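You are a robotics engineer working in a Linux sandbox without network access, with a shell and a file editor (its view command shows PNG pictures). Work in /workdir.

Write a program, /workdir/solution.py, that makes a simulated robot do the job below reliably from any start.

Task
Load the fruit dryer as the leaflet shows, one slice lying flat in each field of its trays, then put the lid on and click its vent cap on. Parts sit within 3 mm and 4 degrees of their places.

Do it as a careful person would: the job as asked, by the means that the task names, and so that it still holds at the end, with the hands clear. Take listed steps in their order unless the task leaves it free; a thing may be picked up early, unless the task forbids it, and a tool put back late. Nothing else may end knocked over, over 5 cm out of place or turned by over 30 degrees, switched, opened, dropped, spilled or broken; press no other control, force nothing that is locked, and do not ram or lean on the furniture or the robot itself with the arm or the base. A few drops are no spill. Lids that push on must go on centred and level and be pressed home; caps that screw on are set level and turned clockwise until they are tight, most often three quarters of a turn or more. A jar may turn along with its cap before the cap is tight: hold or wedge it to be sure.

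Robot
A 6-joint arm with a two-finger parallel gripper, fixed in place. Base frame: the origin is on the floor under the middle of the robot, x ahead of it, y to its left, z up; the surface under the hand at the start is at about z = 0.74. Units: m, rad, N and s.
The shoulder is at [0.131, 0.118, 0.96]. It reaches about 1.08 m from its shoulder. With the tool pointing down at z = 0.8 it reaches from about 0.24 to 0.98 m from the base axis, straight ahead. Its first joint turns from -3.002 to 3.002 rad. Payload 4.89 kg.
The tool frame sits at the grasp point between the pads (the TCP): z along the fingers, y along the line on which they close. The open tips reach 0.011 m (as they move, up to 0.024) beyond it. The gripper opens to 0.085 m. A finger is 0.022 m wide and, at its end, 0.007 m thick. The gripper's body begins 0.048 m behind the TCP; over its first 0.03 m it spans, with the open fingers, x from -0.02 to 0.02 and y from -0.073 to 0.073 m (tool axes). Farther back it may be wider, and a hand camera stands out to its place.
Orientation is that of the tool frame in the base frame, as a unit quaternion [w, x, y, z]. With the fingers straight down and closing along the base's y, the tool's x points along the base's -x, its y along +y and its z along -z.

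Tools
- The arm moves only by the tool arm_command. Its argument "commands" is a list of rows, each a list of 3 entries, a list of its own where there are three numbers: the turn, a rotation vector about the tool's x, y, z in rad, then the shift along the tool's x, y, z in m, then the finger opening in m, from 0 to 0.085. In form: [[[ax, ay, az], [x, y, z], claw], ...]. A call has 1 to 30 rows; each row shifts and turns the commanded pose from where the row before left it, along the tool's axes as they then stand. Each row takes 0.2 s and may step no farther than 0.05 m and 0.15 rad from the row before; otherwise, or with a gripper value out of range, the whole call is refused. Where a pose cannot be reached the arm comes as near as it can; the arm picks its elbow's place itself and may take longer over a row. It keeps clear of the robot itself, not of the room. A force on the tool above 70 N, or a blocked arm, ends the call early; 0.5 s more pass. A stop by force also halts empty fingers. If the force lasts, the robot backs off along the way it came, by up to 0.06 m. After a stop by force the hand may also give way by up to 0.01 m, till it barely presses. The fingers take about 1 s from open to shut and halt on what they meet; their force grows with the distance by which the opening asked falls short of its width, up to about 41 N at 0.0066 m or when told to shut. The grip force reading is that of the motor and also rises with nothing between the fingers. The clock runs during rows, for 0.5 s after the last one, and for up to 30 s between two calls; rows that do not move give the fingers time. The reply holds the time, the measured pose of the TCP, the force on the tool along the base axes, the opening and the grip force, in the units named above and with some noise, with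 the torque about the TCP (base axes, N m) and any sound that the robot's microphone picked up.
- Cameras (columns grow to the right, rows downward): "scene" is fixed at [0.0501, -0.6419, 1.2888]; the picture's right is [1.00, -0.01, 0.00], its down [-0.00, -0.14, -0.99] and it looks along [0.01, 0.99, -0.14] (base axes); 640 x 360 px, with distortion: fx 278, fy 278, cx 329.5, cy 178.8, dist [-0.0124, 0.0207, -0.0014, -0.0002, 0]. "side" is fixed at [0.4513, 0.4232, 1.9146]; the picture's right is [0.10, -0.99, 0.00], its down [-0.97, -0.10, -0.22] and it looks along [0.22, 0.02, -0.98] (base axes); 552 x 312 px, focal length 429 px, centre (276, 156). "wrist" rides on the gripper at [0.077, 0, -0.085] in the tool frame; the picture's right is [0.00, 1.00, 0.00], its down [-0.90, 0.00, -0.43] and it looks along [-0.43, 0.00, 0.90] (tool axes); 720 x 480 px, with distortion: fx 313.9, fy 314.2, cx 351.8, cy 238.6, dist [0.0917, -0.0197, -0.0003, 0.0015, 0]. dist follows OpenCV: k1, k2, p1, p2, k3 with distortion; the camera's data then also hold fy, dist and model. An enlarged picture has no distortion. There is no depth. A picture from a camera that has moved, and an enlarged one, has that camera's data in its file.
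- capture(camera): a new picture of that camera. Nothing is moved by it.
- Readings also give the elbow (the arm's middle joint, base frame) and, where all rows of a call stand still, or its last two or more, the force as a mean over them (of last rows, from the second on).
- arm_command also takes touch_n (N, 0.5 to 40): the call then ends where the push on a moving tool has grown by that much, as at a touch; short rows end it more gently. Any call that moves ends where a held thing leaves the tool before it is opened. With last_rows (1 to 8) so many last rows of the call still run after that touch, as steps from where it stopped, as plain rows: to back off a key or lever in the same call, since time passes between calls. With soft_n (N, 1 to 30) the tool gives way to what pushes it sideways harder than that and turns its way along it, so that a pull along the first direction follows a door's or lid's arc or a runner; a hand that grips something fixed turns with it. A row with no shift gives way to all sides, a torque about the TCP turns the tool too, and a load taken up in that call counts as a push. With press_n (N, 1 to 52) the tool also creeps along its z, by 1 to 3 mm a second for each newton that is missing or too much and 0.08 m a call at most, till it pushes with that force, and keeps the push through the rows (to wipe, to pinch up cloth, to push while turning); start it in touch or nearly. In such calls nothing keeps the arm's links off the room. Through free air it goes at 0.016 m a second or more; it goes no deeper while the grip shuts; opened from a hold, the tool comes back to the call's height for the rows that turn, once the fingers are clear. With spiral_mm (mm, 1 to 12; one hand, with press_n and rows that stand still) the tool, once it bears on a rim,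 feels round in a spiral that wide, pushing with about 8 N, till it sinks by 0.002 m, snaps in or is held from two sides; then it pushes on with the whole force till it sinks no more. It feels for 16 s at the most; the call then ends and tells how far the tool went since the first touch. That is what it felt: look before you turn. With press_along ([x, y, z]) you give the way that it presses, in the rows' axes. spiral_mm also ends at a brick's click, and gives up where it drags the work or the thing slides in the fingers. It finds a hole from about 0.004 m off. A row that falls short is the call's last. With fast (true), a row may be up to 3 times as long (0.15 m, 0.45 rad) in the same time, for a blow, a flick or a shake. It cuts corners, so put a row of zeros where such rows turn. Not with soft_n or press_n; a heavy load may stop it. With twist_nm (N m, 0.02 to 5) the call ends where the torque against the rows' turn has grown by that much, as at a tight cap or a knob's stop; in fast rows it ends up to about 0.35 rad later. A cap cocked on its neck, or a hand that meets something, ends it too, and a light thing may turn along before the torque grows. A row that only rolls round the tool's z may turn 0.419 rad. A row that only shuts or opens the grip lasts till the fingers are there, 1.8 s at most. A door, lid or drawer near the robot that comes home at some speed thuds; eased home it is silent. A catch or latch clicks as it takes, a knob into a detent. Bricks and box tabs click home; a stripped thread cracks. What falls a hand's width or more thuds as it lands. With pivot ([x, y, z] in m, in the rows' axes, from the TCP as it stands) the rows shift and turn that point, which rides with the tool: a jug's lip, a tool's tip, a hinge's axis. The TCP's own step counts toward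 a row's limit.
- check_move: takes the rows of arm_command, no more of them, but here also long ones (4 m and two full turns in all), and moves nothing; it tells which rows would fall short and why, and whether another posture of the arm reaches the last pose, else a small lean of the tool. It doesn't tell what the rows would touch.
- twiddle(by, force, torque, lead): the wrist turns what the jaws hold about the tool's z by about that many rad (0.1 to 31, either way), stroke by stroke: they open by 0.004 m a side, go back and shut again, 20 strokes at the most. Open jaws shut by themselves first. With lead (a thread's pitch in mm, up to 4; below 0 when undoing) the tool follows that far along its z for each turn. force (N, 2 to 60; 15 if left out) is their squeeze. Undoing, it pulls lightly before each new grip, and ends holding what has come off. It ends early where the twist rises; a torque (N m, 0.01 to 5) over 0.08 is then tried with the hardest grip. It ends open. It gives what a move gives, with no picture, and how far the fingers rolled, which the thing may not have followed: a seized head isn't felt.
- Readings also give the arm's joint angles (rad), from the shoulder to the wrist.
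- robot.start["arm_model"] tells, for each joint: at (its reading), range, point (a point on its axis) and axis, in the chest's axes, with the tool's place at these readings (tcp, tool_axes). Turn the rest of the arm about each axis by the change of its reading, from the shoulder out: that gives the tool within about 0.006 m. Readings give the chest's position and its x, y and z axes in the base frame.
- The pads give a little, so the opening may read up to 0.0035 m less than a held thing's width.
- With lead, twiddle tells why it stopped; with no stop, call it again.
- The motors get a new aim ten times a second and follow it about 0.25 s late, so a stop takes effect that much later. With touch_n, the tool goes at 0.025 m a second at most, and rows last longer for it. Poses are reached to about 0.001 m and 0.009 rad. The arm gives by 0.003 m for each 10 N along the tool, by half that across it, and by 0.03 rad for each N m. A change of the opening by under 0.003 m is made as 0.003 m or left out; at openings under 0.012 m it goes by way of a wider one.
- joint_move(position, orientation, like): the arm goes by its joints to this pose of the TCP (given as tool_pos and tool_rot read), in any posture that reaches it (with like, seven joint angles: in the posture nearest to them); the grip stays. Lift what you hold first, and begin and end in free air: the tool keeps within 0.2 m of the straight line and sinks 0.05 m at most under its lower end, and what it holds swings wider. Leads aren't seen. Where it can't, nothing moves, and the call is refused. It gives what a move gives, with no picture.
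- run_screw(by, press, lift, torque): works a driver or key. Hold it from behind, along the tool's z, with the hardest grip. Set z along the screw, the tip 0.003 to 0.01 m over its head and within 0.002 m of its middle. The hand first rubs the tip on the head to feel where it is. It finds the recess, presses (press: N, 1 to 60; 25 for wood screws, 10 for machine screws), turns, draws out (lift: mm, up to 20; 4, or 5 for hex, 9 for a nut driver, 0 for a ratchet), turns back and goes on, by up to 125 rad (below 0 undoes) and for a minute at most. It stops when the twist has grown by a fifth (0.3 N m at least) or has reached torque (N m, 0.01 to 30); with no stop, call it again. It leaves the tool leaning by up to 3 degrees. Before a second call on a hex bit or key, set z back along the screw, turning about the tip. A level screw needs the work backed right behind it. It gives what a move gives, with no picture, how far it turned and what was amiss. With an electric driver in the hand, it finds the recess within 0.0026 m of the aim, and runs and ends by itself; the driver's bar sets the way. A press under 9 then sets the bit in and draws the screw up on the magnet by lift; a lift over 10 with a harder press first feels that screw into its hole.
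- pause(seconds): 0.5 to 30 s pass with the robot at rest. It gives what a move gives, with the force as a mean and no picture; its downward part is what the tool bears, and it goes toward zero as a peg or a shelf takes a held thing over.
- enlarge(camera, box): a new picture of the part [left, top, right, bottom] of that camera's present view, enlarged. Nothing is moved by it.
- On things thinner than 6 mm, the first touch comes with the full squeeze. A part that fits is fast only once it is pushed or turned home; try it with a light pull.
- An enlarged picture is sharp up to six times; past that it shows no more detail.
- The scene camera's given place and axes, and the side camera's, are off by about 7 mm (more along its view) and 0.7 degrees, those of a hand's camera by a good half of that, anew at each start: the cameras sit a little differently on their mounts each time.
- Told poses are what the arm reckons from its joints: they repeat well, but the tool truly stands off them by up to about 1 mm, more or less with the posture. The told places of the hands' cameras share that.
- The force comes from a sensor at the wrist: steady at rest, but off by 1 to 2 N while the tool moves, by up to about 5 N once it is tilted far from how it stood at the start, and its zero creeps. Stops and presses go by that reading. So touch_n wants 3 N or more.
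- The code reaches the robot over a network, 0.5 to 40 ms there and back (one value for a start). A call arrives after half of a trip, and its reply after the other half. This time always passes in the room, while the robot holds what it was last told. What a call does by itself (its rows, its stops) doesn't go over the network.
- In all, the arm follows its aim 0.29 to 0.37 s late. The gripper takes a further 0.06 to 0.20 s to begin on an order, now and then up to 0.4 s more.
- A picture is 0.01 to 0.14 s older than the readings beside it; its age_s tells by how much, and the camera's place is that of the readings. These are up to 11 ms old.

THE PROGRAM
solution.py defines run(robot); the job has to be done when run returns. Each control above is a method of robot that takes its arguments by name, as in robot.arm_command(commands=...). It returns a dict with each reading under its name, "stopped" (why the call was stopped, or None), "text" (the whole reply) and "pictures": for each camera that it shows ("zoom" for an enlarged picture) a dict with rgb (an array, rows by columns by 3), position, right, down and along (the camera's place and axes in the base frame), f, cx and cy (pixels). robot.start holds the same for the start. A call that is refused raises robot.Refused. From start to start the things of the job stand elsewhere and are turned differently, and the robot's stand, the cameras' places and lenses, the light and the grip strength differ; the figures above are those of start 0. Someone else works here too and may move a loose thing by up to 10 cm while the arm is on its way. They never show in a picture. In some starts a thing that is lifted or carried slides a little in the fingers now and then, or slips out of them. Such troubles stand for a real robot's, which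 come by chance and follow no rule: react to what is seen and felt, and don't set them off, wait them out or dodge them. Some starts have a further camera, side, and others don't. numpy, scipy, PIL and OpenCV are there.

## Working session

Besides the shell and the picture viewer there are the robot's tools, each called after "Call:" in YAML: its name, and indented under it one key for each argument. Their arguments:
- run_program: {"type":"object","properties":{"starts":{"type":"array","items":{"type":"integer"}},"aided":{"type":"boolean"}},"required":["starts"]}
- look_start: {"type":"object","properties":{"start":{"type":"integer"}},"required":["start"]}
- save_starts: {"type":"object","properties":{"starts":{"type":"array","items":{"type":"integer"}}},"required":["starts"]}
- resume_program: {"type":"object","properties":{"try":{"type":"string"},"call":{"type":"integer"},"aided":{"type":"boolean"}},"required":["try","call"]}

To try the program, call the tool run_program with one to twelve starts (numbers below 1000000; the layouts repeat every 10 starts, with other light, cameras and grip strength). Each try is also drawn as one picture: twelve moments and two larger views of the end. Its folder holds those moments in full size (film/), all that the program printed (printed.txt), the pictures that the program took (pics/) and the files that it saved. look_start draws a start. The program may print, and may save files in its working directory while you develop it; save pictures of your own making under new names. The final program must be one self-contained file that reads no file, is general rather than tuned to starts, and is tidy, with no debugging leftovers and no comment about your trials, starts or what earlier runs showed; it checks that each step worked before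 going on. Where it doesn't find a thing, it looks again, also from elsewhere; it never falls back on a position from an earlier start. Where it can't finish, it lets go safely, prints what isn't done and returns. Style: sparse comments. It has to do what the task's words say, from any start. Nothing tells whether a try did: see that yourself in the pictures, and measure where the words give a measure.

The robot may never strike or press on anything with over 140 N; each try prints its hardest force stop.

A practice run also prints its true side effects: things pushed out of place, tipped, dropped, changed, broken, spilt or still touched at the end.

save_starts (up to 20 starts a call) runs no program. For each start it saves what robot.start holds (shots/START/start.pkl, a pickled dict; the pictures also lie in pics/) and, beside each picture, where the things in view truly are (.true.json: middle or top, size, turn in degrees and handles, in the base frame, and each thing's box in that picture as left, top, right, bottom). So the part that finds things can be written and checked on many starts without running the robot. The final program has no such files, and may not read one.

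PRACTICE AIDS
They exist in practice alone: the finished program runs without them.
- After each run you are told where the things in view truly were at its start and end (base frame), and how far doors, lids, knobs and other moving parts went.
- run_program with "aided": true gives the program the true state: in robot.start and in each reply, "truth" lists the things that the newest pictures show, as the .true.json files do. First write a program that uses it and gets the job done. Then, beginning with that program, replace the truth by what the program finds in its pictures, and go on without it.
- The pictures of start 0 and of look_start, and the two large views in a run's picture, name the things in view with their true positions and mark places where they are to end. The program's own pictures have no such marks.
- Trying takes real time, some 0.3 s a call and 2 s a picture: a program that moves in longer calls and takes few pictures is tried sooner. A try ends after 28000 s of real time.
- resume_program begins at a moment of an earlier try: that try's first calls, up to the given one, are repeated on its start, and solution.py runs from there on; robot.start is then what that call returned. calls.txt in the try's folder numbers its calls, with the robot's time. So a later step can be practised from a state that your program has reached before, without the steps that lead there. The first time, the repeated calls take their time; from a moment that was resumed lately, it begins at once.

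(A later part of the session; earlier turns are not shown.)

```bash
cd /workdir && cat src/a_geo.py src/c_arm.py
```

```text
"""Loads the fruit dryer as its leaflet shows, by the hand camera and by touch.

A part's frame lies in the middle of its underside, x along its long side.
The dryer's y points away from its knob. Poses are 4 x 4 matrices.
"""
from collections import Counter, namedtuple
from copy import copy
from itertools import groupby, product

import cv2
import numpy as np
from scipy.ndimage import gaussian_filter1d
from scipy.spatial.transform import Rotation

HALF_LENGTH, HALF_WIDTH = 0.118, 0.082
BASE_HEIGHT, TRAY_PITCH, LIP = 0.058, 0.028, 0.005
FLOOR, RIB_TOP, SPINE_TOP = 0.009, 0.014, 0.026
RIB_AT, SLAT_PITCH, SPINE_WIDTH, WALL_WIDTH = 0.037, 0.00925, 0.005, 0.007
FRAME_TOP, GLASS_TOP, NECK_TOP, NECK_RADIUS, NECK_BORE = 0.016, 0.018, 0.036, 0.014, 0.011
CAP_RADIUS, CAP_HEIGHT = 0.019, 0.020
BOARD_HEIGHT, SLICE_HEIGHT = 0.012, 0.010
SLICE_RADIUS = {'pineapple': 0.029, 'orange': 0.028, 'kiwi': 0.023}

BACK_ROW = [(x, 0.039) for x in (-0.074, 0.0, 0.074)]
FRONT_ROW = [(x, -0.039) for x in (-0.074, 0.0, 0.074)]
LEAFLET = [
    dict.fromkeys(BACK_ROW + FRONT_ROW, 'pineapple'),
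    {**dict.fromkeys(BACK_ROW, 'orange'), **dict.fromkeys(FRONT_ROW, 'kiwi')},
]

OPEN = 0.085
UP = np.array([0.0, 0.0, 1.0])


class Mishap(Exception):
    """A step went wrong; it may be tried again after a new look."""


# ---------------------------------------------------------------- geometry

def frame(position, rotation=np.eye(3)):
    pose = np.eye(4)
    pose[:3, :3], pose[:3, 3] = rotation, position
    return pose


def turn(vector):
    return cv2.Rodrigues(np.asarray(vector, float))[0]


def turn_vector(rotation):
    return Rotation.from_matrix(rotation).as_rotvec()


def level(position, yaw=0.0):
    return frame(position, turn(yaw * UP))


def carry(pose, points):
    return np.asarray(points) @ pose[:3, :3].T + pose[:3, 3]


def carry_all(poses, points):
    return np.einsum('nij,mj->nmi', poses[:, :3, :3], points, optimize=True) + poses[:, None, :3, 3]


def shifted(pose, shift):
    return frame(pose[:3, 3] + shift, pose[:3, :3])


def altered(pose, change):
    return frame(pose[:3, 3] + change[:3], turn(change[3:6]) @ pose[:3, :3])


def change_to(goal, pose):
    return np.r_[goal[:3, 3] - pose[:3, 3], turn_vector(goal[:3, :3] @ pose[:3, :3].T)]


def raised(pose, height):
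    return shifted(pose, height * UP)


def at_height(pose, z):
    return raised(pose, z - pose[2, 3])


def heading(angle):
    return np.array([np.cos(angle), np.sin(angle), 0.0])


def wrap(angle, period=2 * np.pi):
    return (angle + period / 2) % period - period / 2


def yaw_of(pose):
    return np.arctan2(pose[1, 0], pose[0, 0])


def bearing_of(pose):
    return np.arctan2(pose[1, 3], pose[0, 3])


def range_of(pose):
    return np.hypot(*pose[:2, 3])


def tilt_of(pose):
    return np.arccos(np.clip(pose[2, 2], -1, 1))


def apart(a, b):
    return np.hypot(*(a[:2, 3] - b[:2, 3]))


def alike(pose, other):
    """Of the two ways to read a half-turn symmetric part, the one nearer to other."""
    return pose if pose[:3, 0] @ other[:3, 0] >= 0 else pose @ level((0, 0, 0), np.pi)


def rings(radii, heights, count=24):
    return np.array([r * heading(a) + z * UP for z in heights for r in radii
                     for a in np.arange(count) * 2 * np.pi / count])


def pointing(yaw, lean=0.0):
    """Fingers down, the camera looking along yaw, the tips leaning that way too."""
    return turn(yaw * UP) @ turn([0, -lean, 0]) @ np.diag([-1.0, 1.0, -1.0])


def tip_length(width):
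    return np.interp(width, [0.007, 0.025, 0.0464, 0.0585, 0.0665, 0.085],
                     [0.0235, 0.0232, 0.021, 0.0189, 0.0168, 0.0102])


def hand_hulls(width):
    """Convex pieces of the fingers and the palm, in the tool frame."""
    inner, tip = width / 2, tip_length(width)
    pieces = [
        [(0.011, inner, inner + 0.0065, tip), (0.011, inner, inner + 0.0065, tip - 0.038)],
        [(0.0075, inner, inner + 0.012, tip - 0.004), (0.0075, inner, inner + 0.014, tip - 0.036)],
        [(0.019, inner - 0.001, inner + 0.016, tip - 0.038),
         (0.019, inner - 0.004, inner + 0.037, tip - 0.048),
         (0.019, 0.008, 0.066 + inner / 6, -0.075)],
        [(0.030, 0.0, 0.036, -0.066), (0.038, 0.0, 0.066, -0.1)],
    ]
    return [np.array([(sx * x, side * y, z) for x, near, far, z in piece
                      for y in (near, far) for sx in (-1, 1)])
            for piece in pieces for side in (-1, 1)]


def hand_points(width):
    camera = np.array(list(product((0.05, 0.105), (-0.025, 0.025), (-0.065, -0.12))))
    box = np.array(list(product((-0.04, -0.07), (-0.025, 0.025), (-0.078, -0.125))))
    points = [rings([0.046], np.linspace(-0.078, -0.2, 8))]
    for hull in hand_hulls(width) + [camera, box]:
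        first, second = np.triu_indices(len(hull))
        points += [hull[first] + share * (hull[second] - hull[first]) for share in (0, 1 / 3, 2 / 3)]
    return np.unique(np.vstack(points).round(4), axis=0)


def lowest_of(tool):
    return carry(tool, hand_points(OPEN))[:, 2].min()


Block = namedtuple('Block', 'pose half_x half_y height corner', defaults=[0.0])


def clearance(points, blocks):
    """The least distance from the points to the blocks; negative inside one."""
    least = np.inf
    for block in blocks:
        local = carry(np.linalg.inv(block.pose), points)
        out = np.abs(local[:, :2]) - (block.half_x, block.half_y) + block.corner
        beside = np.hypot(*np.maximum(out, 0).T) + np.minimum(out.max(1), 0) - block.corner
        least = min(least, np.maximum(beside, local[:, 2] - block.height).min())
    return least


def part_block(pose, height):
    return Block(pose, HALF_LENGTH, HALF_WIDTH, height, 0.008)


def round_block(pose, radius, height):
    return Block(pose, radius, radius, height, radius)


def tray_blocks(pose):
    rim, wall = TRAY_PITCH + LIP, WALL_WIDTH / 2
    blocks = [part_block(pose, FLOOR), Block(pose, HALF_LENGTH, SPINE_WIDTH / 2, SPINE_TOP)]
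    for side in (-1, 1):
        blocks += [Block(pose @ level((side * (HALF_LENGTH - wall), 0, 0)), wall, HALF_WIDTH, rim),
                   Block(pose @ level((0, side * (HALF_WIDTH - wall), 0)), HALF_LENGTH, wall, rim),
                   Block(pose @ level((side * RIB_AT, 0, 0)), 0.0015, HALF_WIDTH, RIB_TOP)]
    return blocks


def top_of(block):
    return block.pose[2, 3] + block.height


class Relief:
    """A map of the heights of the table and of the blocks on it, each widened by a margin."""

    CELL, CELLS = 0.002, 1500

    def __init__(self, table, blocks, margin=0.0):
        self.map = np.full((self.CELLS, self.CELLS), table, np.float32)
        ways = rings([1.0], [0.0], 32) @ turn(0.1 * UP)
        for block in sorted(blocks, key=top_of):
            corners = np.sign(ways) * (block.half_x - block.corner, block.half_y - block.corner, 0)
            rim = carry(block.pose, corners + (block.corner + margin) * ways)
            cv2.fillConvexPoly(self.map, self.cells(rim), float(top_of(block)))

    def cells(self, points):
        return np.clip(points[..., :2] / self.CELL + self.CELLS / 2 + 0.5, 0, self.CELLS - 1).astype(np.int32)

    def depth(self, points):
        """How far the points lie under the surface."""
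        cells = self.cells(points)
        return self.map[cells[..., 1], cells[..., 0]] - points[..., 2]

    def hides(self, points, eye):
        sight = (eye - points) / np.maximum(eye[2] - points[..., 2:], 0.1)
        return np.any([self.depth(points + rise * sight) > 0 for rise in (0.012, 0.03, 0.06)], axis=0)


# ---------------------------------------------------------------- the arm

FIRST_JOINT = np.array([0.06, 0.0, 0.0])
SIDE_STEP, ARM_LENGTH, WRIST_LINK, HAND_LENGTH = 0.1333, 0.805, 0.0997, 0.2422
ROLL_LIMIT = 2.98
TOUCH = 4.0


def still(opening):
    return [[0, 0, 0], [0, 0, 0], float(opening)]


class Arm:
    """Straight moves of the tool, with the latest readings."""

    def __init__(self, robot):
        self.robot, self.reply = robot, robot.start
        self.aim, self.opening = self.pose, min(self.width, OPEN)
        self.shoulder = robot.start['chest position'] + FIRST_JOINT
        self.heard_snap = False

    @property
    def pose(self):
        return tool_pose(self.reply)

    @property
    def width(self):
        return self.reply['width']

    @property
    def force(self):
        return np.array(self.reply['ft_force'])

    @property
    def felt_slip(self):
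        return 'left the tool' in (self.reply['stopped'] or '')

    def posture(self, pose):
        """How far the arm has to stretch for a pose, and how far its last joint rolls."""
        wrist = pose[:3, 3] - HAND_LENGTH * pose[:3, 2] - self.shoulder
        swing = np.arctan2(wrist[1], wrist[0]) - np.arcsin(SIDE_STEP / max(np.hypot(*wrist[:2]), SIDE_STEP))
        side = heading(swing + np.pi / 2)
        link = np.cross(pose[:3, 2], side)
        link /= np.linalg.norm(link)
        stretch = np.linalg.norm(wrist - SIDE_STEP * side - WRIST_LINK * link)
        return stretch, np.arctan2(link @ pose[:3, 1], -link @ pose[:3, 0])

    def reaches(self, *poses):
        return all(0.25 < stretch < ARM_LENGTH and abs(roll) < ROLL_LIMIT
                   for stretch, roll in map(self.posture, poses))

    def drawn_in(self, pose):
        for _ in range(30):
            if self.posture(pose)[0] > ARM_LENGTH:
                pose = shifted(pose, -0.005 * heading(bearing_of(pose)))
        return pose

    def line(self, start, goal, step):
        """The poses after the start up to the goal, rolling the way that the last joint can go."""
        roll = self.posture(goal)[1] - self.posture(start)[1]
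        roll = UP * roll * (abs(roll) > 2)
        change = change_to(goal @ frame((0, 0, 0), turn(-roll)), start)
        angle = np.linalg.norm(change[3:]) + np.linalg.norm(roll)
        count = int(max(np.linalg.norm(change[:3]) / step, angle / 0.14)) + 1
        return [altered(start, change * share) @ frame((0, 0, 0), turn(roll * share))
                for share in np.arange(1, count + 1) / count]

    def command(self, rows, **options):
        try:
            self.reply = self.robot.arm_command(commands=rows, **options)
        except self.robot.Refused as refusal:
            self.reply = {**self.reply, 'stopped': f'refused, {refusal}', 'text': ''}
        self.heard_snap |= 'heard: snap' in self.reply['text']

    def move(self, *goals, step=0.045, **options):
        """Goes through the goals, by one length of step or one for each. Tells whether it got there."""
        poses = [self.aim]
        for goal, length in zip(goals, np.broadcast_to(step, len(goals))):
            poses += self.line(poses[-1], goal, length) + [goal] * int(length > 0.02)
        steps = [np.linalg.inv(before) @ after for before, after in zip(poses, poses[1:])]
        rows = [[turn_vector(s[:3, :3]).tolist(), s[:3, 3].tolist(), float(self.opening)] for s in steps]
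        for first in range(0, len(rows), 30):
            self.command(rows[first:first + 30], **options)
            if self.reply['stopped']:
                self.aim = self.pose
                return False
        error = change_to(self.pose, goals[-1])
        if np.linalg.norm(error * (1, 1, 1, 0.15, 0.15, 0.15)) > 0.01:
            self.aim = self.pose
            return False
        self.aim = altered(goals[-1], 0.3 * error)
        return True

    def travel(self, goal, height):
        """Up to the height, across, and down to the goal."""
        start, end = (self.drawn_in(raised(pose, max(height - 0.024 - lowest_of(pose), height - pose[2, 3], 0)))
                      for pose in (self.aim, goal))
        detour = [self.drawn_in(pose) for pose in self.line(start, end, 0.06) if self.posture(pose)[0] > ARM_LENGTH]
        path = [start, *detour, end, goal]
        path = [pose for before, pose in zip([self.aim] + path, path)
                if np.abs(change_to(pose, before)).max() > 1e-4]
        if path and not self.move(*path):
            raise Mishap(f'a move was cut short: {self.reply["stopped"] or "out of reach"}')

    def lower(self, goal, beyond=0.0):
        """Down to the goal, or that far beyond it, until a touch. Tells the height left over."""
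        height = self.aim[2, 3] - goal[2, 3]
        stages = [(raised(goal, rise), 0.005) for rise in (height - 0.01, 0.007) if 0.007 <= rise < height]
        goals, steps = zip(*stages, (raised(goal, -beyond), 0.0012 if beyond else 0.002))
        self.move(*goals, step=steps, touch_n=TOUCH)
        return self.pose[2, 3] - goal[2, 3]

    def lift(self, height):
        self.move(self.drawn_in(raised(self.aim, height)), step=0.01 if height < 0.05 else 0.02)

    def feel_in(self, force):
        """Presses down, circling, until what the hand holds sinks onto its seat."""
        self.command([still(self.opening)] * 3, press_n=force, press_along=(-self.pose[2, :3]).tolist(), spiral_mm=4)
        self.aim = self.pose

    def grip(self, *openings):
        self.opening = openings[-1]
        self.command([still(each) for each in openings])
        if self.reply['stopped']:
            self.rest()

    def grip_softly(self, first, enough):
        """Closes further and further from the first opening until the jaws, at rest, press with enough force."""
        for opening in first - 0.0006 * np.arange(5):
            self.grip(opening + 0.0062, opening + 0.0031, opening, opening, opening)
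            if np.mean([self.rest() for _ in range(3)]) > enough:
                return

    def rest(self):
        """Lets the arm and the jaws settle. Tells the grip force."""
        self.reply = self.robot.pause(seconds=1.0)
        self.aim = self.pose
        return self.reply['gripper_force']
```

```bash
cd /workdir && cat src/g_job.py
```

```text
# ---------------------------------------------------------------- the hand

HELD = {'tray': np.array([0.005, 0.003, 0.004, 0.08, 0.08, 0.05]),
        'lid': np.array([0.005, 0.003, 0.004, 0.08, 0.08, 0.05]),
        'cap': np.array([0.005, 0.003, 0.004, 0.002, 0.002, 0.05]),
        **dict.fromkeys(SLICES, np.array([0.005, 0.005, 0.0002, 0.08, 0.08, 0.05]))}
MARGIN = 0.0015
LEANS = (-0.95, 0.3)
TURNS = np.array(sorted(np.arange(-12, 12) * np.pi / 12, key=abs))
SIGHT = np.linspace(CAMERA_AT, (0.015, 0, 0), 25)


def upright(pose):
    """The same place and tilt, without any yaw."""
    axis = np.cross(UP, pose[:3, 2])
    return frame(pose[:3, 3], turn(axis * tilt_of(pose) / (np.linalg.norm(axis) + 1e-12)))


def grasp(kind, thing, yaw, lean):
    """The tool's pose that holds a thing, its finger tips just clear of what lies under them."""
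    shape, rotation = KINDS[kind], pointing(yaw, lean)
    tips = shape.floor + MARGIN + 0.011 * abs(np.sin(lean))
    back = tip_length(shape.thickness) - (shape.contact - tips) / np.cos(lean)
    return upright(thing) @ frame(shape.contact * UP - back * rotation[:, 2], rotation)


def pinch(kind, thing, yaw, lean, aside, depth):
    """The tool's pose that holds a round thing, the tips that deep past the middle of its rim."""
    shape, rotation = KINDS[kind], pointing(yaw, lean)
    offset = rotation @ (aside, 0, depth - tip_length(shape.thickness))
    return upright(thing) @ frame(shape.height / 2 * UP + offset, rotation)


def diagonal(field, yaw):
    """The tool's yaw nearest to this one at which the open fingers fit into a field."""
    return yaw + min((wrap(yaw_of(field) + side * 0.82 - yaw, np.pi) for side in (-1, 1)), key=abs)


class Hand:
    """Takes, carries and sets down one thing at a time, and keeps note of one that went astray."""

    def __init__(self, arm, bench):
        self.arm, self.bench = arm, bench
        self.held = self.hold = self.stray = None
        self.fumbles, self.squeezes, self.balked = 0, 0, []

    @property
    def load(self):
        return self.arm.pose @ self.hold

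    def holding(self):
        """Whether the thing is between the fingers. A slice is gripped too lightly to feel."""
        if self.held not in SLICES:
            return abs(self.arm.width - KINDS[self.held].thickness) < (0.0015 if self.held == 'tray' else 0.004)
        if clearance(carry(self.arm.pose, SIGHT), self.bench.blocks()) < 0.002:
            return True
        view = self.bench.look()
        face = view.project(carry(self.load, rings((0.012, 0.016), [SLICE_HEIGHT / 2])))
        share = view.sample(np.float32(view.coloured(self.held)), face).mean()
        return share > (0.3 if self.arm.reply['gripper_force'] > 0.15 else 0.7)

    def roomiest(self, shape, poses, blocks, enough, needed=-1.0, sight=SIGHT[:0]):
        """The index of the first pose within reach that leaves the hand enough room, else of the roomiest."""
        options = [(needed, 1)]
        hand = np.vstack([hand_points(shape.thickness), hand_points(shape.thickness + 2 * shape.play), sight])
        leaflet = Block(level(self.bench.base[:3, 3], self.bench.facing()) @ level((0.33, 0, 0)), 0.2, 1.0, 0.35)
        for index, pose in enumerate(poses):
            if self.arm.reaches(pose, raised(pose, 0.06)):
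                near = [block for block in blocks if apart(block.pose, pose) < 0.3] + [leaflet]
                options.append((min(clearance(carry(pose, hand), near), enough), -index))
                if options[-1][0] == enough:
                    break
        return None if max(options) is options[0] else -max(options)[1]

    def choose_grasp(self, kind, thing, postures):
        poses = [grasp(kind, thing, *posture) for posture in postures]
        index = self.roomiest(KINDS[kind], poses, self.bench.blocks_above(thing), 0.005, -0.001, SIGHT)
        return None if index is None else postures[index]

    def hover(self, shape, pose):
        arm = self.arm
        arm.opening = shape.thickness + 2 * shape.play
        clear = self.bench.relief(0.004).depth(carry(pose, hand_points(arm.opening))).max() + 0.015
        arm.travel(arm.drawn_in(raised(pose, max(clear, 0.05 if shape.radius else 0.1))), self.bench.cruise)

    def close_on(self, kind, thing):
        arm = self.arm
        if kind in SLICES:
            # The fruit bruises easily, so the grip only grows tighter where light ones have failed.
            first, enough = SOFT_GRIPS[kind]
            arm.grip_softly(KINDS[kind].thickness + first - 0.0004 * np.clip(self.squeezes - 1, 0, 6), enough)
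            self.squeezes += 1
        else:
            arm.grip(0.0)
        self.held, self.hold = kind, np.linalg.inv(arm.pose) @ thing
        self.hold[1, 3] = 0

    def take(self, kind, thing, postures):
        """Grips a loose thing where a last look shows it. Tells the pose that it has there."""
        arm, bench, shape = self.arm, self.bench, KINDS[kind]
        bench.forget(kind, thing)
        posture = self.choose_grasp(kind, thing, postures)
        self.stray = kind, thing
        self.fumbles += 1
        if posture is None:
            raise Mishap(f'the {kind} is hard to reach')
        yaw, lean = posture
        self.hover(shape, grasp(kind, thing, yaw, lean))
        view = bench.look()
        seen = measure(view, kind, thing, np.array([0.02, 0.02, 0.005, 0.01, 0.01, 0.1]), 0.01)
        if seen is None:
            raise Mishap(f'the {kind} is not where it was')
        if not shape.radius:
            yaw += wrap(yaw_of(seen) - yaw_of(thing))
        thing = level(seen[:3, 3], yaw if shape.radius else yaw_of(seen))
        pose = grasp(kind, thing, yaw, lean)
        if not shape.radius:
            arm.move(raised(pose, 0.04))
        if arm.lower(pose, 0.011 if kind in SLICES else 0.0) > 0.003:
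            raise Mishap(f'the fingers met something above the {kind}')
        if kind in SLICES:
            # The finger tips have felt the height that the slice lies at, which places it along the line of sight.
            ground = carry(arm.pose, hand_points(arm.width))[:, 2].min() if arm.reply['stopped'] else seen[2, 3]
            sight = seen[:3, 3] + SLICE_HEIGHT * UP - view.pose[:3, 3]
            thing = shifted(thing, sight * (ground - seen[2, 3]) / sight[2])
            arm.move(grasp(kind, thing, yaw, lean), step=0.004)
        elif arm.reply['stopped']:
            arm.move(raised(arm.aim, MARGIN))
        self.close_on(kind, thing)
        if kind in SLICES:
            arm.lift(0.015)
        try:
            self.check_hold()
        except Mishap:
            self.held = None
            raise
        self.fumbles = 0
        if not shape.radius:
            bench.homes[kind].insert(0, thing)
        return thing

    def check_hold(self):
        """Measures how the thing lies in the fingers, and returns the view with it blanked out."""
        kind, view, expected = self.held, self.bench.look(), self.load
        seen = measure(view, kind, expected, HELD[kind], 0.01, held=True)
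        if seen is None or (apart(seen, expected) > 0.005 if kind in SLICES else not self.holding()):
            raise Mishap(f'the {kind} does not lie in the fingers as it should')
        if KINDS[kind].radius:
            view.hide(carry(seen, body_of(kind)))
        if kind not in SLICES:
            self.hold = np.linalg.inv(view.tool) @ seen
        return view

    def route(self, goal):
        """Poses that lead to above the goal, no higher than the hand and its load have to go."""
        arm, relief = self.arm, self.bench.relief(0.02)
        body = np.vstack([hand_points(arm.width), carry(self.hold, body_of(self.held))])
        line = [arm.aim] + arm.line(arm.aim, goal, 0.015)
        needs = np.array([pose[2, 3] + relief.depth(carry(pose, body)).max() + 0.016 for pose in line])
        heights = np.minimum(np.maximum.accumulate(needs), np.maximum.accumulate(needs[::-1])[::-1])
        heights = heights.max() - (heights.max() - np.maximum(heights[:-1], heights[1:])) // 0.02 * 0.02
        path = []
        for height, legs in groupby(range(len(heights)), heights.__getitem__):
            legs = list(legs)
            path += [at_height(line[index], height) for index in (legs[0], legs[-1] + 1)]
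        return [arm.drawn_in(pose) for pose in path]

    def carry_over(self, goal, check):
        """Brings the tool above the goal; where the load seems to slip, it is checked first."""
        for _ in range(6):
            if self.arm.move(*self.route(goal), step=0.03):
                return
            if not self.arm.felt_slip:
                break
            check()
        raise Mishap(f'the {self.held} could not be carried: {self.arm.reply["stopped"]}')

    def carry_to(self, target):
        self.carry_over(target @ np.linalg.inv(self.hold), self.check_hold)
        return self.check_hold()

    def lower_onto(self, target, beyond):
        """Lowers the held thing until it bears. Tells the height left over."""
        for _ in range(4):
            short = self.arm.lower(target @ np.linalg.inv(self.hold), beyond)
            if not self.arm.felt_slip or short < 0.001:
                break
            self.check_hold()
        return short

    def release(self, gap):
        self.arm.grip(KINDS[self.held].thickness + gap)
        self.held = self.stray = None
        self.arm.lift(0.035)

    def withdraw(self, free_force):
        """Lets go of a slice in a field. A finger that bears on the tray backs off, or it would drag the tray up."""
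        arm = self.arm
        arm.grip(max(KINDS[self.held].thickness + 0.0047, arm.opening + 0.0035))
        self.held, self.stray, self.squeezes = None, None, 0
        eased = shifted(arm.aim, np.clip(0.00035 * (arm.force - free_force), -0.0008, 0.0008) * (1, 1, 0))
        arm.move(eased, eased @ level((0, 0, -0.012)), step=0.004)
        arm.grip(arm.opening - 0.006)
        arm.lift(0.025)

    def set_down(self, target):
        soft, free_force = self.held in SLICES, self.arm.force
        if self.lower_onto(target, 0.001 if soft else 0.004) > 0.003:
            raise Mishap(f'the {self.held} caught on something')
        if soft:
            self.withdraw(free_force)
        else:
            self.release(0.014)

    def resting_pose(self):
        """The tool's pose that lays the held thing, as level as may be, on a free place that one came from."""
        kind, bench, body = self.held, self.bench, body_of(self.held)
        homes = bench.homes[kind]
        if kind in SLICES:
            homes = sorted((home for fruit in SLICES for home in bench.homes[fruit]),
                           key=lambda home: (apart(home, self.load) < 0.06, apart(home, self.load)))
        if kind == 'cap':
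            homes = sorted(bench.homes['tray'], key=range_of)
        home = max(homes + [level((*self.load[:2, 3], bench.table), yaw_of(self.load))],
                   key=lambda pose: min(clearance(carry(pose, body), bench.blocks_above(pose)), 0.008))
        if not KINDS[kind].radius:
            return alike(home, self.load) @ np.linalg.inv(self.hold)
        lean = np.clip(np.arctan2(-self.hold[0, 2], -self.hold[2, 2]), *LEANS)
        middle = carry(self.hold, KINDS[kind].height / 2 * UP)
        points = np.vstack([carry(self.hold, body), hand_points(self.arm.width)])
        yaw, poses = yaw_of(self.arm.aim) + np.pi, []
        for turned in TURNS:
            rotation = pointing(yaw + turned, lean)
            pose = frame(home[:3, 3] - rotation @ middle, rotation)
            poses.append(raised(pose, home[2, 3] - carry(pose, points)[:, 2].min()))
        index = self.roomiest(KINDS[kind], poses, bench.blocks_above(home), 0.005)
        if index is None:
            raise Mishap(f'there is no place for the {kind}')
        return poses[index]

    def put_back(self):
        def check():
            if not self.holding():
                raise Mishap(f'the {kind} slipped out of the fingers')

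        kind, pose = self.held, self.resting_pose()
        self.carry_over(pose, check)
        for _ in range(4):
            self.arm.lower(pose, 0.001 if kind in SLICES else 0.01)
            if not self.arm.felt_slip:
                break
        place = self.load
        self.release(0.014)
        self.stray = kind, place

    def let_go(self):
        """Puts back what the hand holds, or else sets it down where it is, and lifts the hand clear."""
        arm, bench = self.arm, self.bench
        try:
            if self.held and self.holding():
                self.put_back()
        except Mishap:
            if self.holding():
                arm.lower(raised(arm.aim, bench.relief().depth(carry(self.load, body_of(self.held))).max()), 0.005)
        if self.held:
            self.stray, self.held = (self.held, self.load), None
        if arm.opening < 0.06 and arm.aim[2, 3] < bench.cruise:
            arm.grip(np.clip(arm.width + 0.005, 0.013, OPEN))
        arm.lift(max(bench.cruise - arm.aim[2, 3], 0))
        arm.grip(OPEN)

    def pick_up(self, kind, thing, random):
        """Grips a thing that lies askew or on others, and puts it back where it came from."""
        shape, options, self.fumbles = KINDS[kind], [], 0
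        if shape.radius:
            for yaw, lean, aside, depth in product(TURNS, np.arange(-15, 15) * 0.2,
                                                   (0, 0.006, -0.006), (0.007, 0.0045, 0.0025)):
                if kind == 'cap' or abs(lean) < 2:
                    left = abs(lean - np.clip(lean, *LEANS))
                    cost = 3 * left + 0.5 * abs(lean) + 60 * abs(aside) - 60 * depth
                    options.append((cost, pinch(kind, thing, yaw, lean, aside, depth)))
        else:
            own = yaw_of(np.linalg.inv(upright(thing)) @ thing)
            for yaw, lean in product(np.arange(0, 6, np.pi if kind == 'tray' else np.pi / 2), np.arange(-3, 3) * 0.15):
                options.append((2 * abs(lean), grasp(kind, thing, own + yaw, lean)))
        balked = np.array([pose[:3, 1] for pose in self.balked if apart(pose, thing) < 0.03] + [0 * UP])
        options = [(cost + np.arccos(-pose[2, 2]) + 2 * (np.abs(balked @ pose[:3, 1]) > 0.94).sum()
                    + random.uniform(0, 0.3), pose) for cost, pose in options if pose[2, 2] < -0.5]
        poses = [pose for _, pose in sorted(options, key=lambda option: option[0])]
        blocks = self.bench.blocks() + [Block(level((*thing[:2, 3], self.bench.table)), 1.0, 1.0, 0.0)]
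        index = self.roomiest(shape, poses, blocks, 0.002, 0.001)
        if index is None:
            shape = shape._replace(play=shape.play / 2)
            index = self.roomiest(shape, poses, blocks, 0.002)
        if index is None:
            raise Mishap(f'the {kind} is out of reach')
        self.balked.append(poses[index])
        self.hover(shape, poses[index])
        if self.arm.lower(poses[index]) > 0.005:
            raise Mishap(f'the fingers met something above the {kind}')
        self.close_on(kind, thing)
        if not self.holding():
            self.held = None
            raise Mishap(f'the fingers missed the {kind}')
        self.balked.pop()
        self.put_back()


# ---------------------------------------------------------------- the job

STEPS = ['find the dryer', 'set the first tray', 'fill it', 'set the second tray', 'fill it',
         'put the lid on', 'put the cap on', 'click the cap home']


class Job:
    def __init__(self, robot):
        self.arm = Arm(robot)
        self.bench = Bench(robot, self.arm)
        self.hand = Hand(self.arm, self.bench)
        self.random = np.random.default_rng(0)
        self.done, self.nudges, self.pressed = 0, Counter(), False

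    def advance(self):
        """Looks at how things stand, and does what comes next."""
        bench = self.bench
        if not self.done:
            bench.find_base()
            bench.survey()
            self.done = 1
        elif self.hand.stray:
            self.recover(*self.hand.stray)
        else:
            view, parts = bench.view_stack(), len(bench.stack)
            if 'lid' in bench.stack:
                self.close_vent(view)
            elif not parts or self.fill(view, LEAFLET[parts - 1]):
                self.done = 2 * parts + 1
                self.stack_up('tray' if parts < len(LEAFLET) else 'lid')

    def recover(self, kind, near):
        """Finds a thing that went astray, and brings it to lie flat and free again."""
        bench, hand, shape = self.bench, self.hand, KINDS[kind]
        hand.stray = None
        thing = bench.find_stray(kind, near)
        if not shape.radius and self.seated(thing):
            return self.add_to_stack(kind)
        if bench.on_stack(thing):
            if kind in SLICES and bench.stack[-1:] == ['tray'] and self.slide_home(kind, thing):
                return
            off_neck = change_to(thing, raised(bench.top, GLASS_TOP))[:3]
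            if kind == 'cap' and np.linalg.norm(off_neck) < 0.008 and tilt_of(thing) < 0.15:
                return
        elif bench.lies_free(kind, thing) and hand.fumbles < 3:
            return bench.loose[kind].append(level(thing[:3, 3], yaw_of(thing)))
        hand.stray = kind, thing
        hand.pick_up(kind, thing, self.random)

    def next_loose(self, kind):
        thing = self.bench.hint(kind)
        if thing is None:
            aside = 0.08 * heading(self.random.uniform(0, 2 * np.pi))
            self.hand.stray = kind, shifted(self.bench.top, aside - 0.08 * heading(self.bench.facing()))
            raise Mishap(f'no {kind} is in sight')
        return thing

    def nearest_field(self, piece):
        return min(BACK_ROW + FRONT_ROW, key=lambda place: apart(piece, self.bench.field(place)))

    def slide_home(self, fruit, piece):
        """Slides a slice that fell into the tray toward its field, if that is free. Tells whether it is."""
        bench, place = self.bench, self.nearest_field(piece)
        field = bench.field(place)
        if LEAFLET[len(bench.stack) - 1][place] != fruit or any(apart(field, other) < 0.02 for _, other in bench.laid):
            return False
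        if tilt_of(piece) < 0.07 and abs(piece[2, 3] - field[2, 3]) < 0.003:
            bench.laid.append((fruit, level((*piece[:2, 3], field[2, 3]))))
            return True
        if tilt_of(piece) > 0.7 or self.nudges[place] > 2:
            return False
        self.hand.stray = fruit, piece
        self.nudge(fruit, piece, place)
        return True

    def seated(self, pose):
        seat = self.bench.seat(len(self.bench.stack))
        return abs(pose[2, 3] - seat[2, 3]) < 0.002 and tilt_of(pose) < 0.015 and apart(pose, seat) < 0.01

    def add_to_stack(self, kind):
        self.bench.stack.append(kind)
        self.bench.laid, self.nudges = [], Counter()
        self.done += 1

    def postures(self, kind, thing, leans=(0.0, 0.1, 0.2)):
        """Yaws and leans for a tray or the lid, the same on the table as on the dryer."""
        seat, postures = self.bench.seat(len(self.bench.stack)), []
        for lean, side in product(leans, (0, 1)):
            turned = (np.pi / 2 if kind == 'lid' else np.pi) + side * np.pi
            pose = grasp(kind, seat, yaw_of(seat) + turned, lean)
            if self.arm.reaches(pose, raised(pose, 0.03)):
                postures.append((yaw_of(alike(thing, seat)) + turned, lean))
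        return postures

    def way_near(self, tray, blocks):
        """Two shifts, one after the other, that bring a tray to where the hand reaches its middle."""
        rim = carry(tray, outline(0, 0, ANY)[::3, :3])
        shifts = [np.array([x, y, 0]) for x, y in product(np.arange(-0.3, 0.1, 0.01), repeat=2)]
        for shift in sorted(shifts, key=np.linalg.norm):
            goal = shifted(tray, shift)
            if any(self.arm.reaches(raised(grasp('tray', goal, *posture), 0.13))
                   for posture in self.postures('tray', goal, [0])):
                for corner in (shift / 2, shift * (1, 0, 0), shift * (0, 1, 0)):
                    way = np.vstack([np.linspace(shift, corner, 8), np.linspace(corner, 0, 8)])
                    if all(clearance(rim + step, blocks) > min(0.2 * np.linalg.norm(step) - 0.002, 0.008)
                           for step in way):
                        return corner, shift
        raise Mishap('there is no room to draw the tray near')

    def wall_grasp(self, tray, shifts, blocks):
        """The tool's pose on a wall of a tray, within reach after each of the shifts too."""
        along, across = HALF_LENGTH - WALL_WIDTH / 2, HALF_WIDTH - WALL_WIDTH / 2
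        spots = [(x, y, 0) for x, y in product((0.06, -0.06, 0.085, -0.085), (across, -across))]
        spots += [(x, y, np.pi / 2) for x, y in product((along, -along), (0.04, -0.04))]
        poses = [grasp('tray', tray @ level((x, y, 0.002)), yaw_of(tray) + yaw + side, sign * lean)
                 for lean, sign, (x, y, yaw), side in product(np.arange(0, 0.7, 0.15), (1, -1), spots, (0, np.pi))]
        poses = [pose @ frame((0, 0, 0), turn((cant, 0, 0))) for cant in (0, 0.12, -0.12) for pose in poses]
        poses = [pose for pose in poses if all(self.arm.reaches(shifted(pose, shift)) for shift in shifts)]
        index = self.hand.roomiest(KINDS['tray'], poses, blocks, 0.005, 0.0)
        if index is None:
            raise Mishap('the tray is out of reach')
        return poses[index]

    def draw_near(self, tray):
        """Pulls a tray by a wall to a free place where the hand reaches its middle."""
        arm, bench = self.arm, self.bench
        seen = measure(bench.look_at(tray[:3, 3], 0.3, bearing_of(tray)), 'tray', tray, LYING, 0.01)
        bench.forget('tray', tray)
        self.hand.stray = 'tray', tray
        if seen is None:
            raise Mishap('the tray is not where it was')
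        blocks = bench.blocks_above(seen)
        shifts = self.way_near(seen, blocks)
        pose, goal = self.wall_grasp(seen, shifts, blocks), shifted(seen, shifts[-1])
        arm.opening = 0.025
        arm.travel(raised(pose, 0.05), bench.cruise)
        if arm.lower(pose) > 0.004:
            raise Mishap('the fingers met something above the tray')
        arm.grip(0.0)
        if abs(arm.width - WALL_WIDTH) > 0.003:
            raise Mishap('the fingers missed the tray')
        arm.move(*(shifted(pose, shift) for shift in shifts), step=0.015)
        arm.grip(0.025)
        self.hand.stray = None
        bench.loose['tray'].append(goal)
        return goal

    def stack_up(self, kind):
        """Sets a tray or the lid on the dryer."""
        bench, hand = self.bench, self.hand
        thing = self.next_loose(kind)
        poses = [raised(grasp(kind, thing, *posture), 0.06) for posture in self.postures(kind, thing)]
        if kind == 'tray' and not any(map(self.arm.reaches, poses)):
            thing = self.draw_near(thing)
        thing = hand.take(kind, thing, self.postures(kind, thing))
        seat = alike(bench.seat(len(bench.stack)), thing)
        hand.carry_to(seat)
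        hand.set_down(seat)
        hand.stray = kind, seat
        seen = measure(bench.look_at(raised(seat, TRAY_PITCH)[:3, 3], 0.24, bench.facing()), kind, seat, LOOSE)
        if seen is None or not self.seated(seen):
            raise Mishap(f'the {kind} is not seated')
        hand.stray = None
        self.add_to_stack(kind)

    def field_posture(self, fruit, field):
        """The diagonal of a field along which the fingers fit, and the lean that reaches it."""
        yaw = diagonal(field, bearing_of(field))
        for lean in np.arange(0, 0.5, 0.04):
            if self.arm.reaches(raised(grasp(fruit, field, yaw, lean), 0.05)):
                return yaw, lean
        raise Mishap('a field of the tray is out of reach')

    def lay(self, fruit, place):
        """Lays a slice in a field of the topmost tray."""
        bench, hand = self.bench, self.hand
        yaw, lean = self.field_posture(fruit, bench.field(place))
        turns = sorted(np.arange(-7, 8) * 0.25, key=abs)
        hand.take(fruit, self.next_loose(fruit), [(yaw + bench.askew + each, lean) for each in turns])
        bench.follow_stack(hand.carry_to(level(bench.field(place)[:3, 3], yaw)), anywhere=False)
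        field = bench.field(place)
        hand.set_down(level(field[:3, 3], diagonal(field, yaw)))
        self.nudges[place] = 0

    def nudge(self, fruit, piece, place):
        """Slides a slice to the middle of its field with the finger tips on its top."""
        arm, field = self.arm, self.bench.field(place)
        self.nudges[place] += 1
        rotation = pointing(*self.field_posture(fruit, field))
        top = carry(piece, SLICE_HEIGHT * UP)
        tips = top + (0.011 * abs(rotation[2, 0]) + 0.02 * np.sin(tilt_of(piece))) * UP
        pose = frame(tips - tip_length(0.028) * rotation[:, 2], rotation)
        shift = (field[:3, 3] - top) * (1, 1, 0)
        arm.opening = 0.028
        arm.travel(raised(pose, 0.03), self.bench.cruise)
        if abs(arm.lower(pose, 0.006)) < 0.005:
            if tilt_of(piece) < 0.04 and piece[2, 3] < field[2, 3] + 0.002:
                arm.move(raised(arm.aim, -0.0006), shifted(raised(arm.aim, -0.0006), shift), step=0.001, touch_n=7)
            else:
                arm.move(shifted(arm.aim, shift), step=0.001, press_n=3.0)
        arm.lift(0.04)

    def fill(self, view, wanted):
        """Does the next thing that the topmost tray needs. Tells whether it needed nothing."""
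        bench, vacant = self.bench, dict(wanted)
        bench.note_laid(view)
        for fruit, piece in bench.laid:
            place = self.nearest_field(piece)
            belongs = vacant.pop(place, None) == fruit
            if belongs and apart(piece, bench.field(place)) < 0.0014 + 0.0002 * min(self.nudges[place], 4):
                continue
            bench.laid = [entry for entry in bench.laid if entry[1] is not piece]
            if belongs and self.nudges[place] < 6:
                self.nudge(fruit, piece, place)
            else:
                self.hand.stray = fruit, piece
                self.hand.pick_up(fruit, piece, self.random)
            return False
        for place, fruit in product(vacant, set(wanted.values())):
            floor = view.project(carry(bench.field(place), rings((0.012, 0.02, 0.027), [SLICE_HEIGHT])))
            if view.sample(np.float32(view.coloured(fruit)), floor).mean() > 0.3:
                self.hand.stray = fruit, bench.field(place)
                raise Mishap(f'a slice of {fruit} does not lie flat')
        if vacant:
            place = max(vacant, key=lambda place: apart(bench.field(place), self.next_loose(vacant[place])))
            self.lay(vacant[place], place)
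        return not vacant

    def close_vent(self, view):
        bench = self.bench
        cap = measure(view, 'cap', raised(bench.top, GLASS_TOP + 0.002), HELD['cap'])
        if cap is None or apart(cap, bench.top) > 0.003:
            self.done, self.pressed = STEPS.index('put the cap on'), False
            self.put_cap()
        elif not self.pressed:
            self.done = STEPS.index('click the cap home')
            self.press_cap()
        else:
            self.done = len(STEPS)

    def put_cap(self):
        arm, bench, hand = self.arm, self.bench, self.hand
        cap = self.next_loose('cap')
        # Far out, the hand leans with its camera on top, clear of the table.
        postures = [(bearing_of(cap) + aside + np.pi * (lean > 0.3), -lean if lean > 0.3 else lean)
                    for lean in np.arange(0, 1.15, 0.05) for aside in TURNS]
        cap = hand.take('cap', cap, postures)
        yaw = yaw_of(cap) + bearing_of(bench.top) - bearing_of(cap)
        necks = [level(raised(bench.top, GLASS_TOP)[:3, 3], yaw + turned) for turned in TURNS]
        neck = max(necks, key=lambda neck: arm.reaches(raised(neck @ np.linalg.inv(hand.hold), 0.05)))
        hand.carry_to(neck)
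        arm.heard_snap = False
        if hand.lower_onto(neck, 0.003) > 0.008 and hand.holding():
            arm.feel_in(8)
        self.pressed = arm.heard_snap
        if not self.pressed and not (hand.holding() and hand.load[2, 3] < neck[2, 3] + 0.008):
            raise Mishap('the cap did not go onto the neck')
        hand.release(0.016)

    def press_cap(self):
        arm, bench = self.arm, self.bench
        height = GLASS_TOP + CAP_HEIGHT + 0.002 + tip_length(0.012)
        pose = frame(bench.top[:3, 3] + height * UP, pointing(bench.facing()))
        arm.opening = 0.012
        arm.travel(raised(pose, 0.03), bench.cruise)
        if arm.lower(pose, 0.004) < 0.008:
            for force in (12, 30):
                if not arm.heard_snap:
                    arm.move(raised(arm.aim, -0.015), step=0.0008, touch_n=force)
        self.pressed = arm.heard_snap or arm.pose[2, 3] < pose[2, 3] + 0.002
        arm.lift(0.04)
        if not self.pressed:
            self.hand.stray = 'cap', raised(bench.top, GLASS_TOP)
            raise Mishap('the cap does not go home')


def run(robot):
    job, best, idle = Job(robot), (0, 0), 0
    while job.done < len(STEPS) and idle < 25:
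        try:
            job.advance()
        except (Mishap, ValueError) as mishap:
            print(f'Looking again: {mishap}')
            job.hand.let_go()
            job.bench.askew = job.random.uniform(-0.25, 0.25)
        progress = job.done, len(job.bench.laid)
        best, idle = max(best, progress), 0 if progress > best else idle + 1
    if job.done < len(STEPS):
        job.hand.let_go()
        print('Not done: ' + ', '.join(STEPS[job.done:]))
    else:
        print('The dryer is loaded and closed; its cap', 'clicked.' if job.arm.heard_snap else 'is at its full depth.')
```

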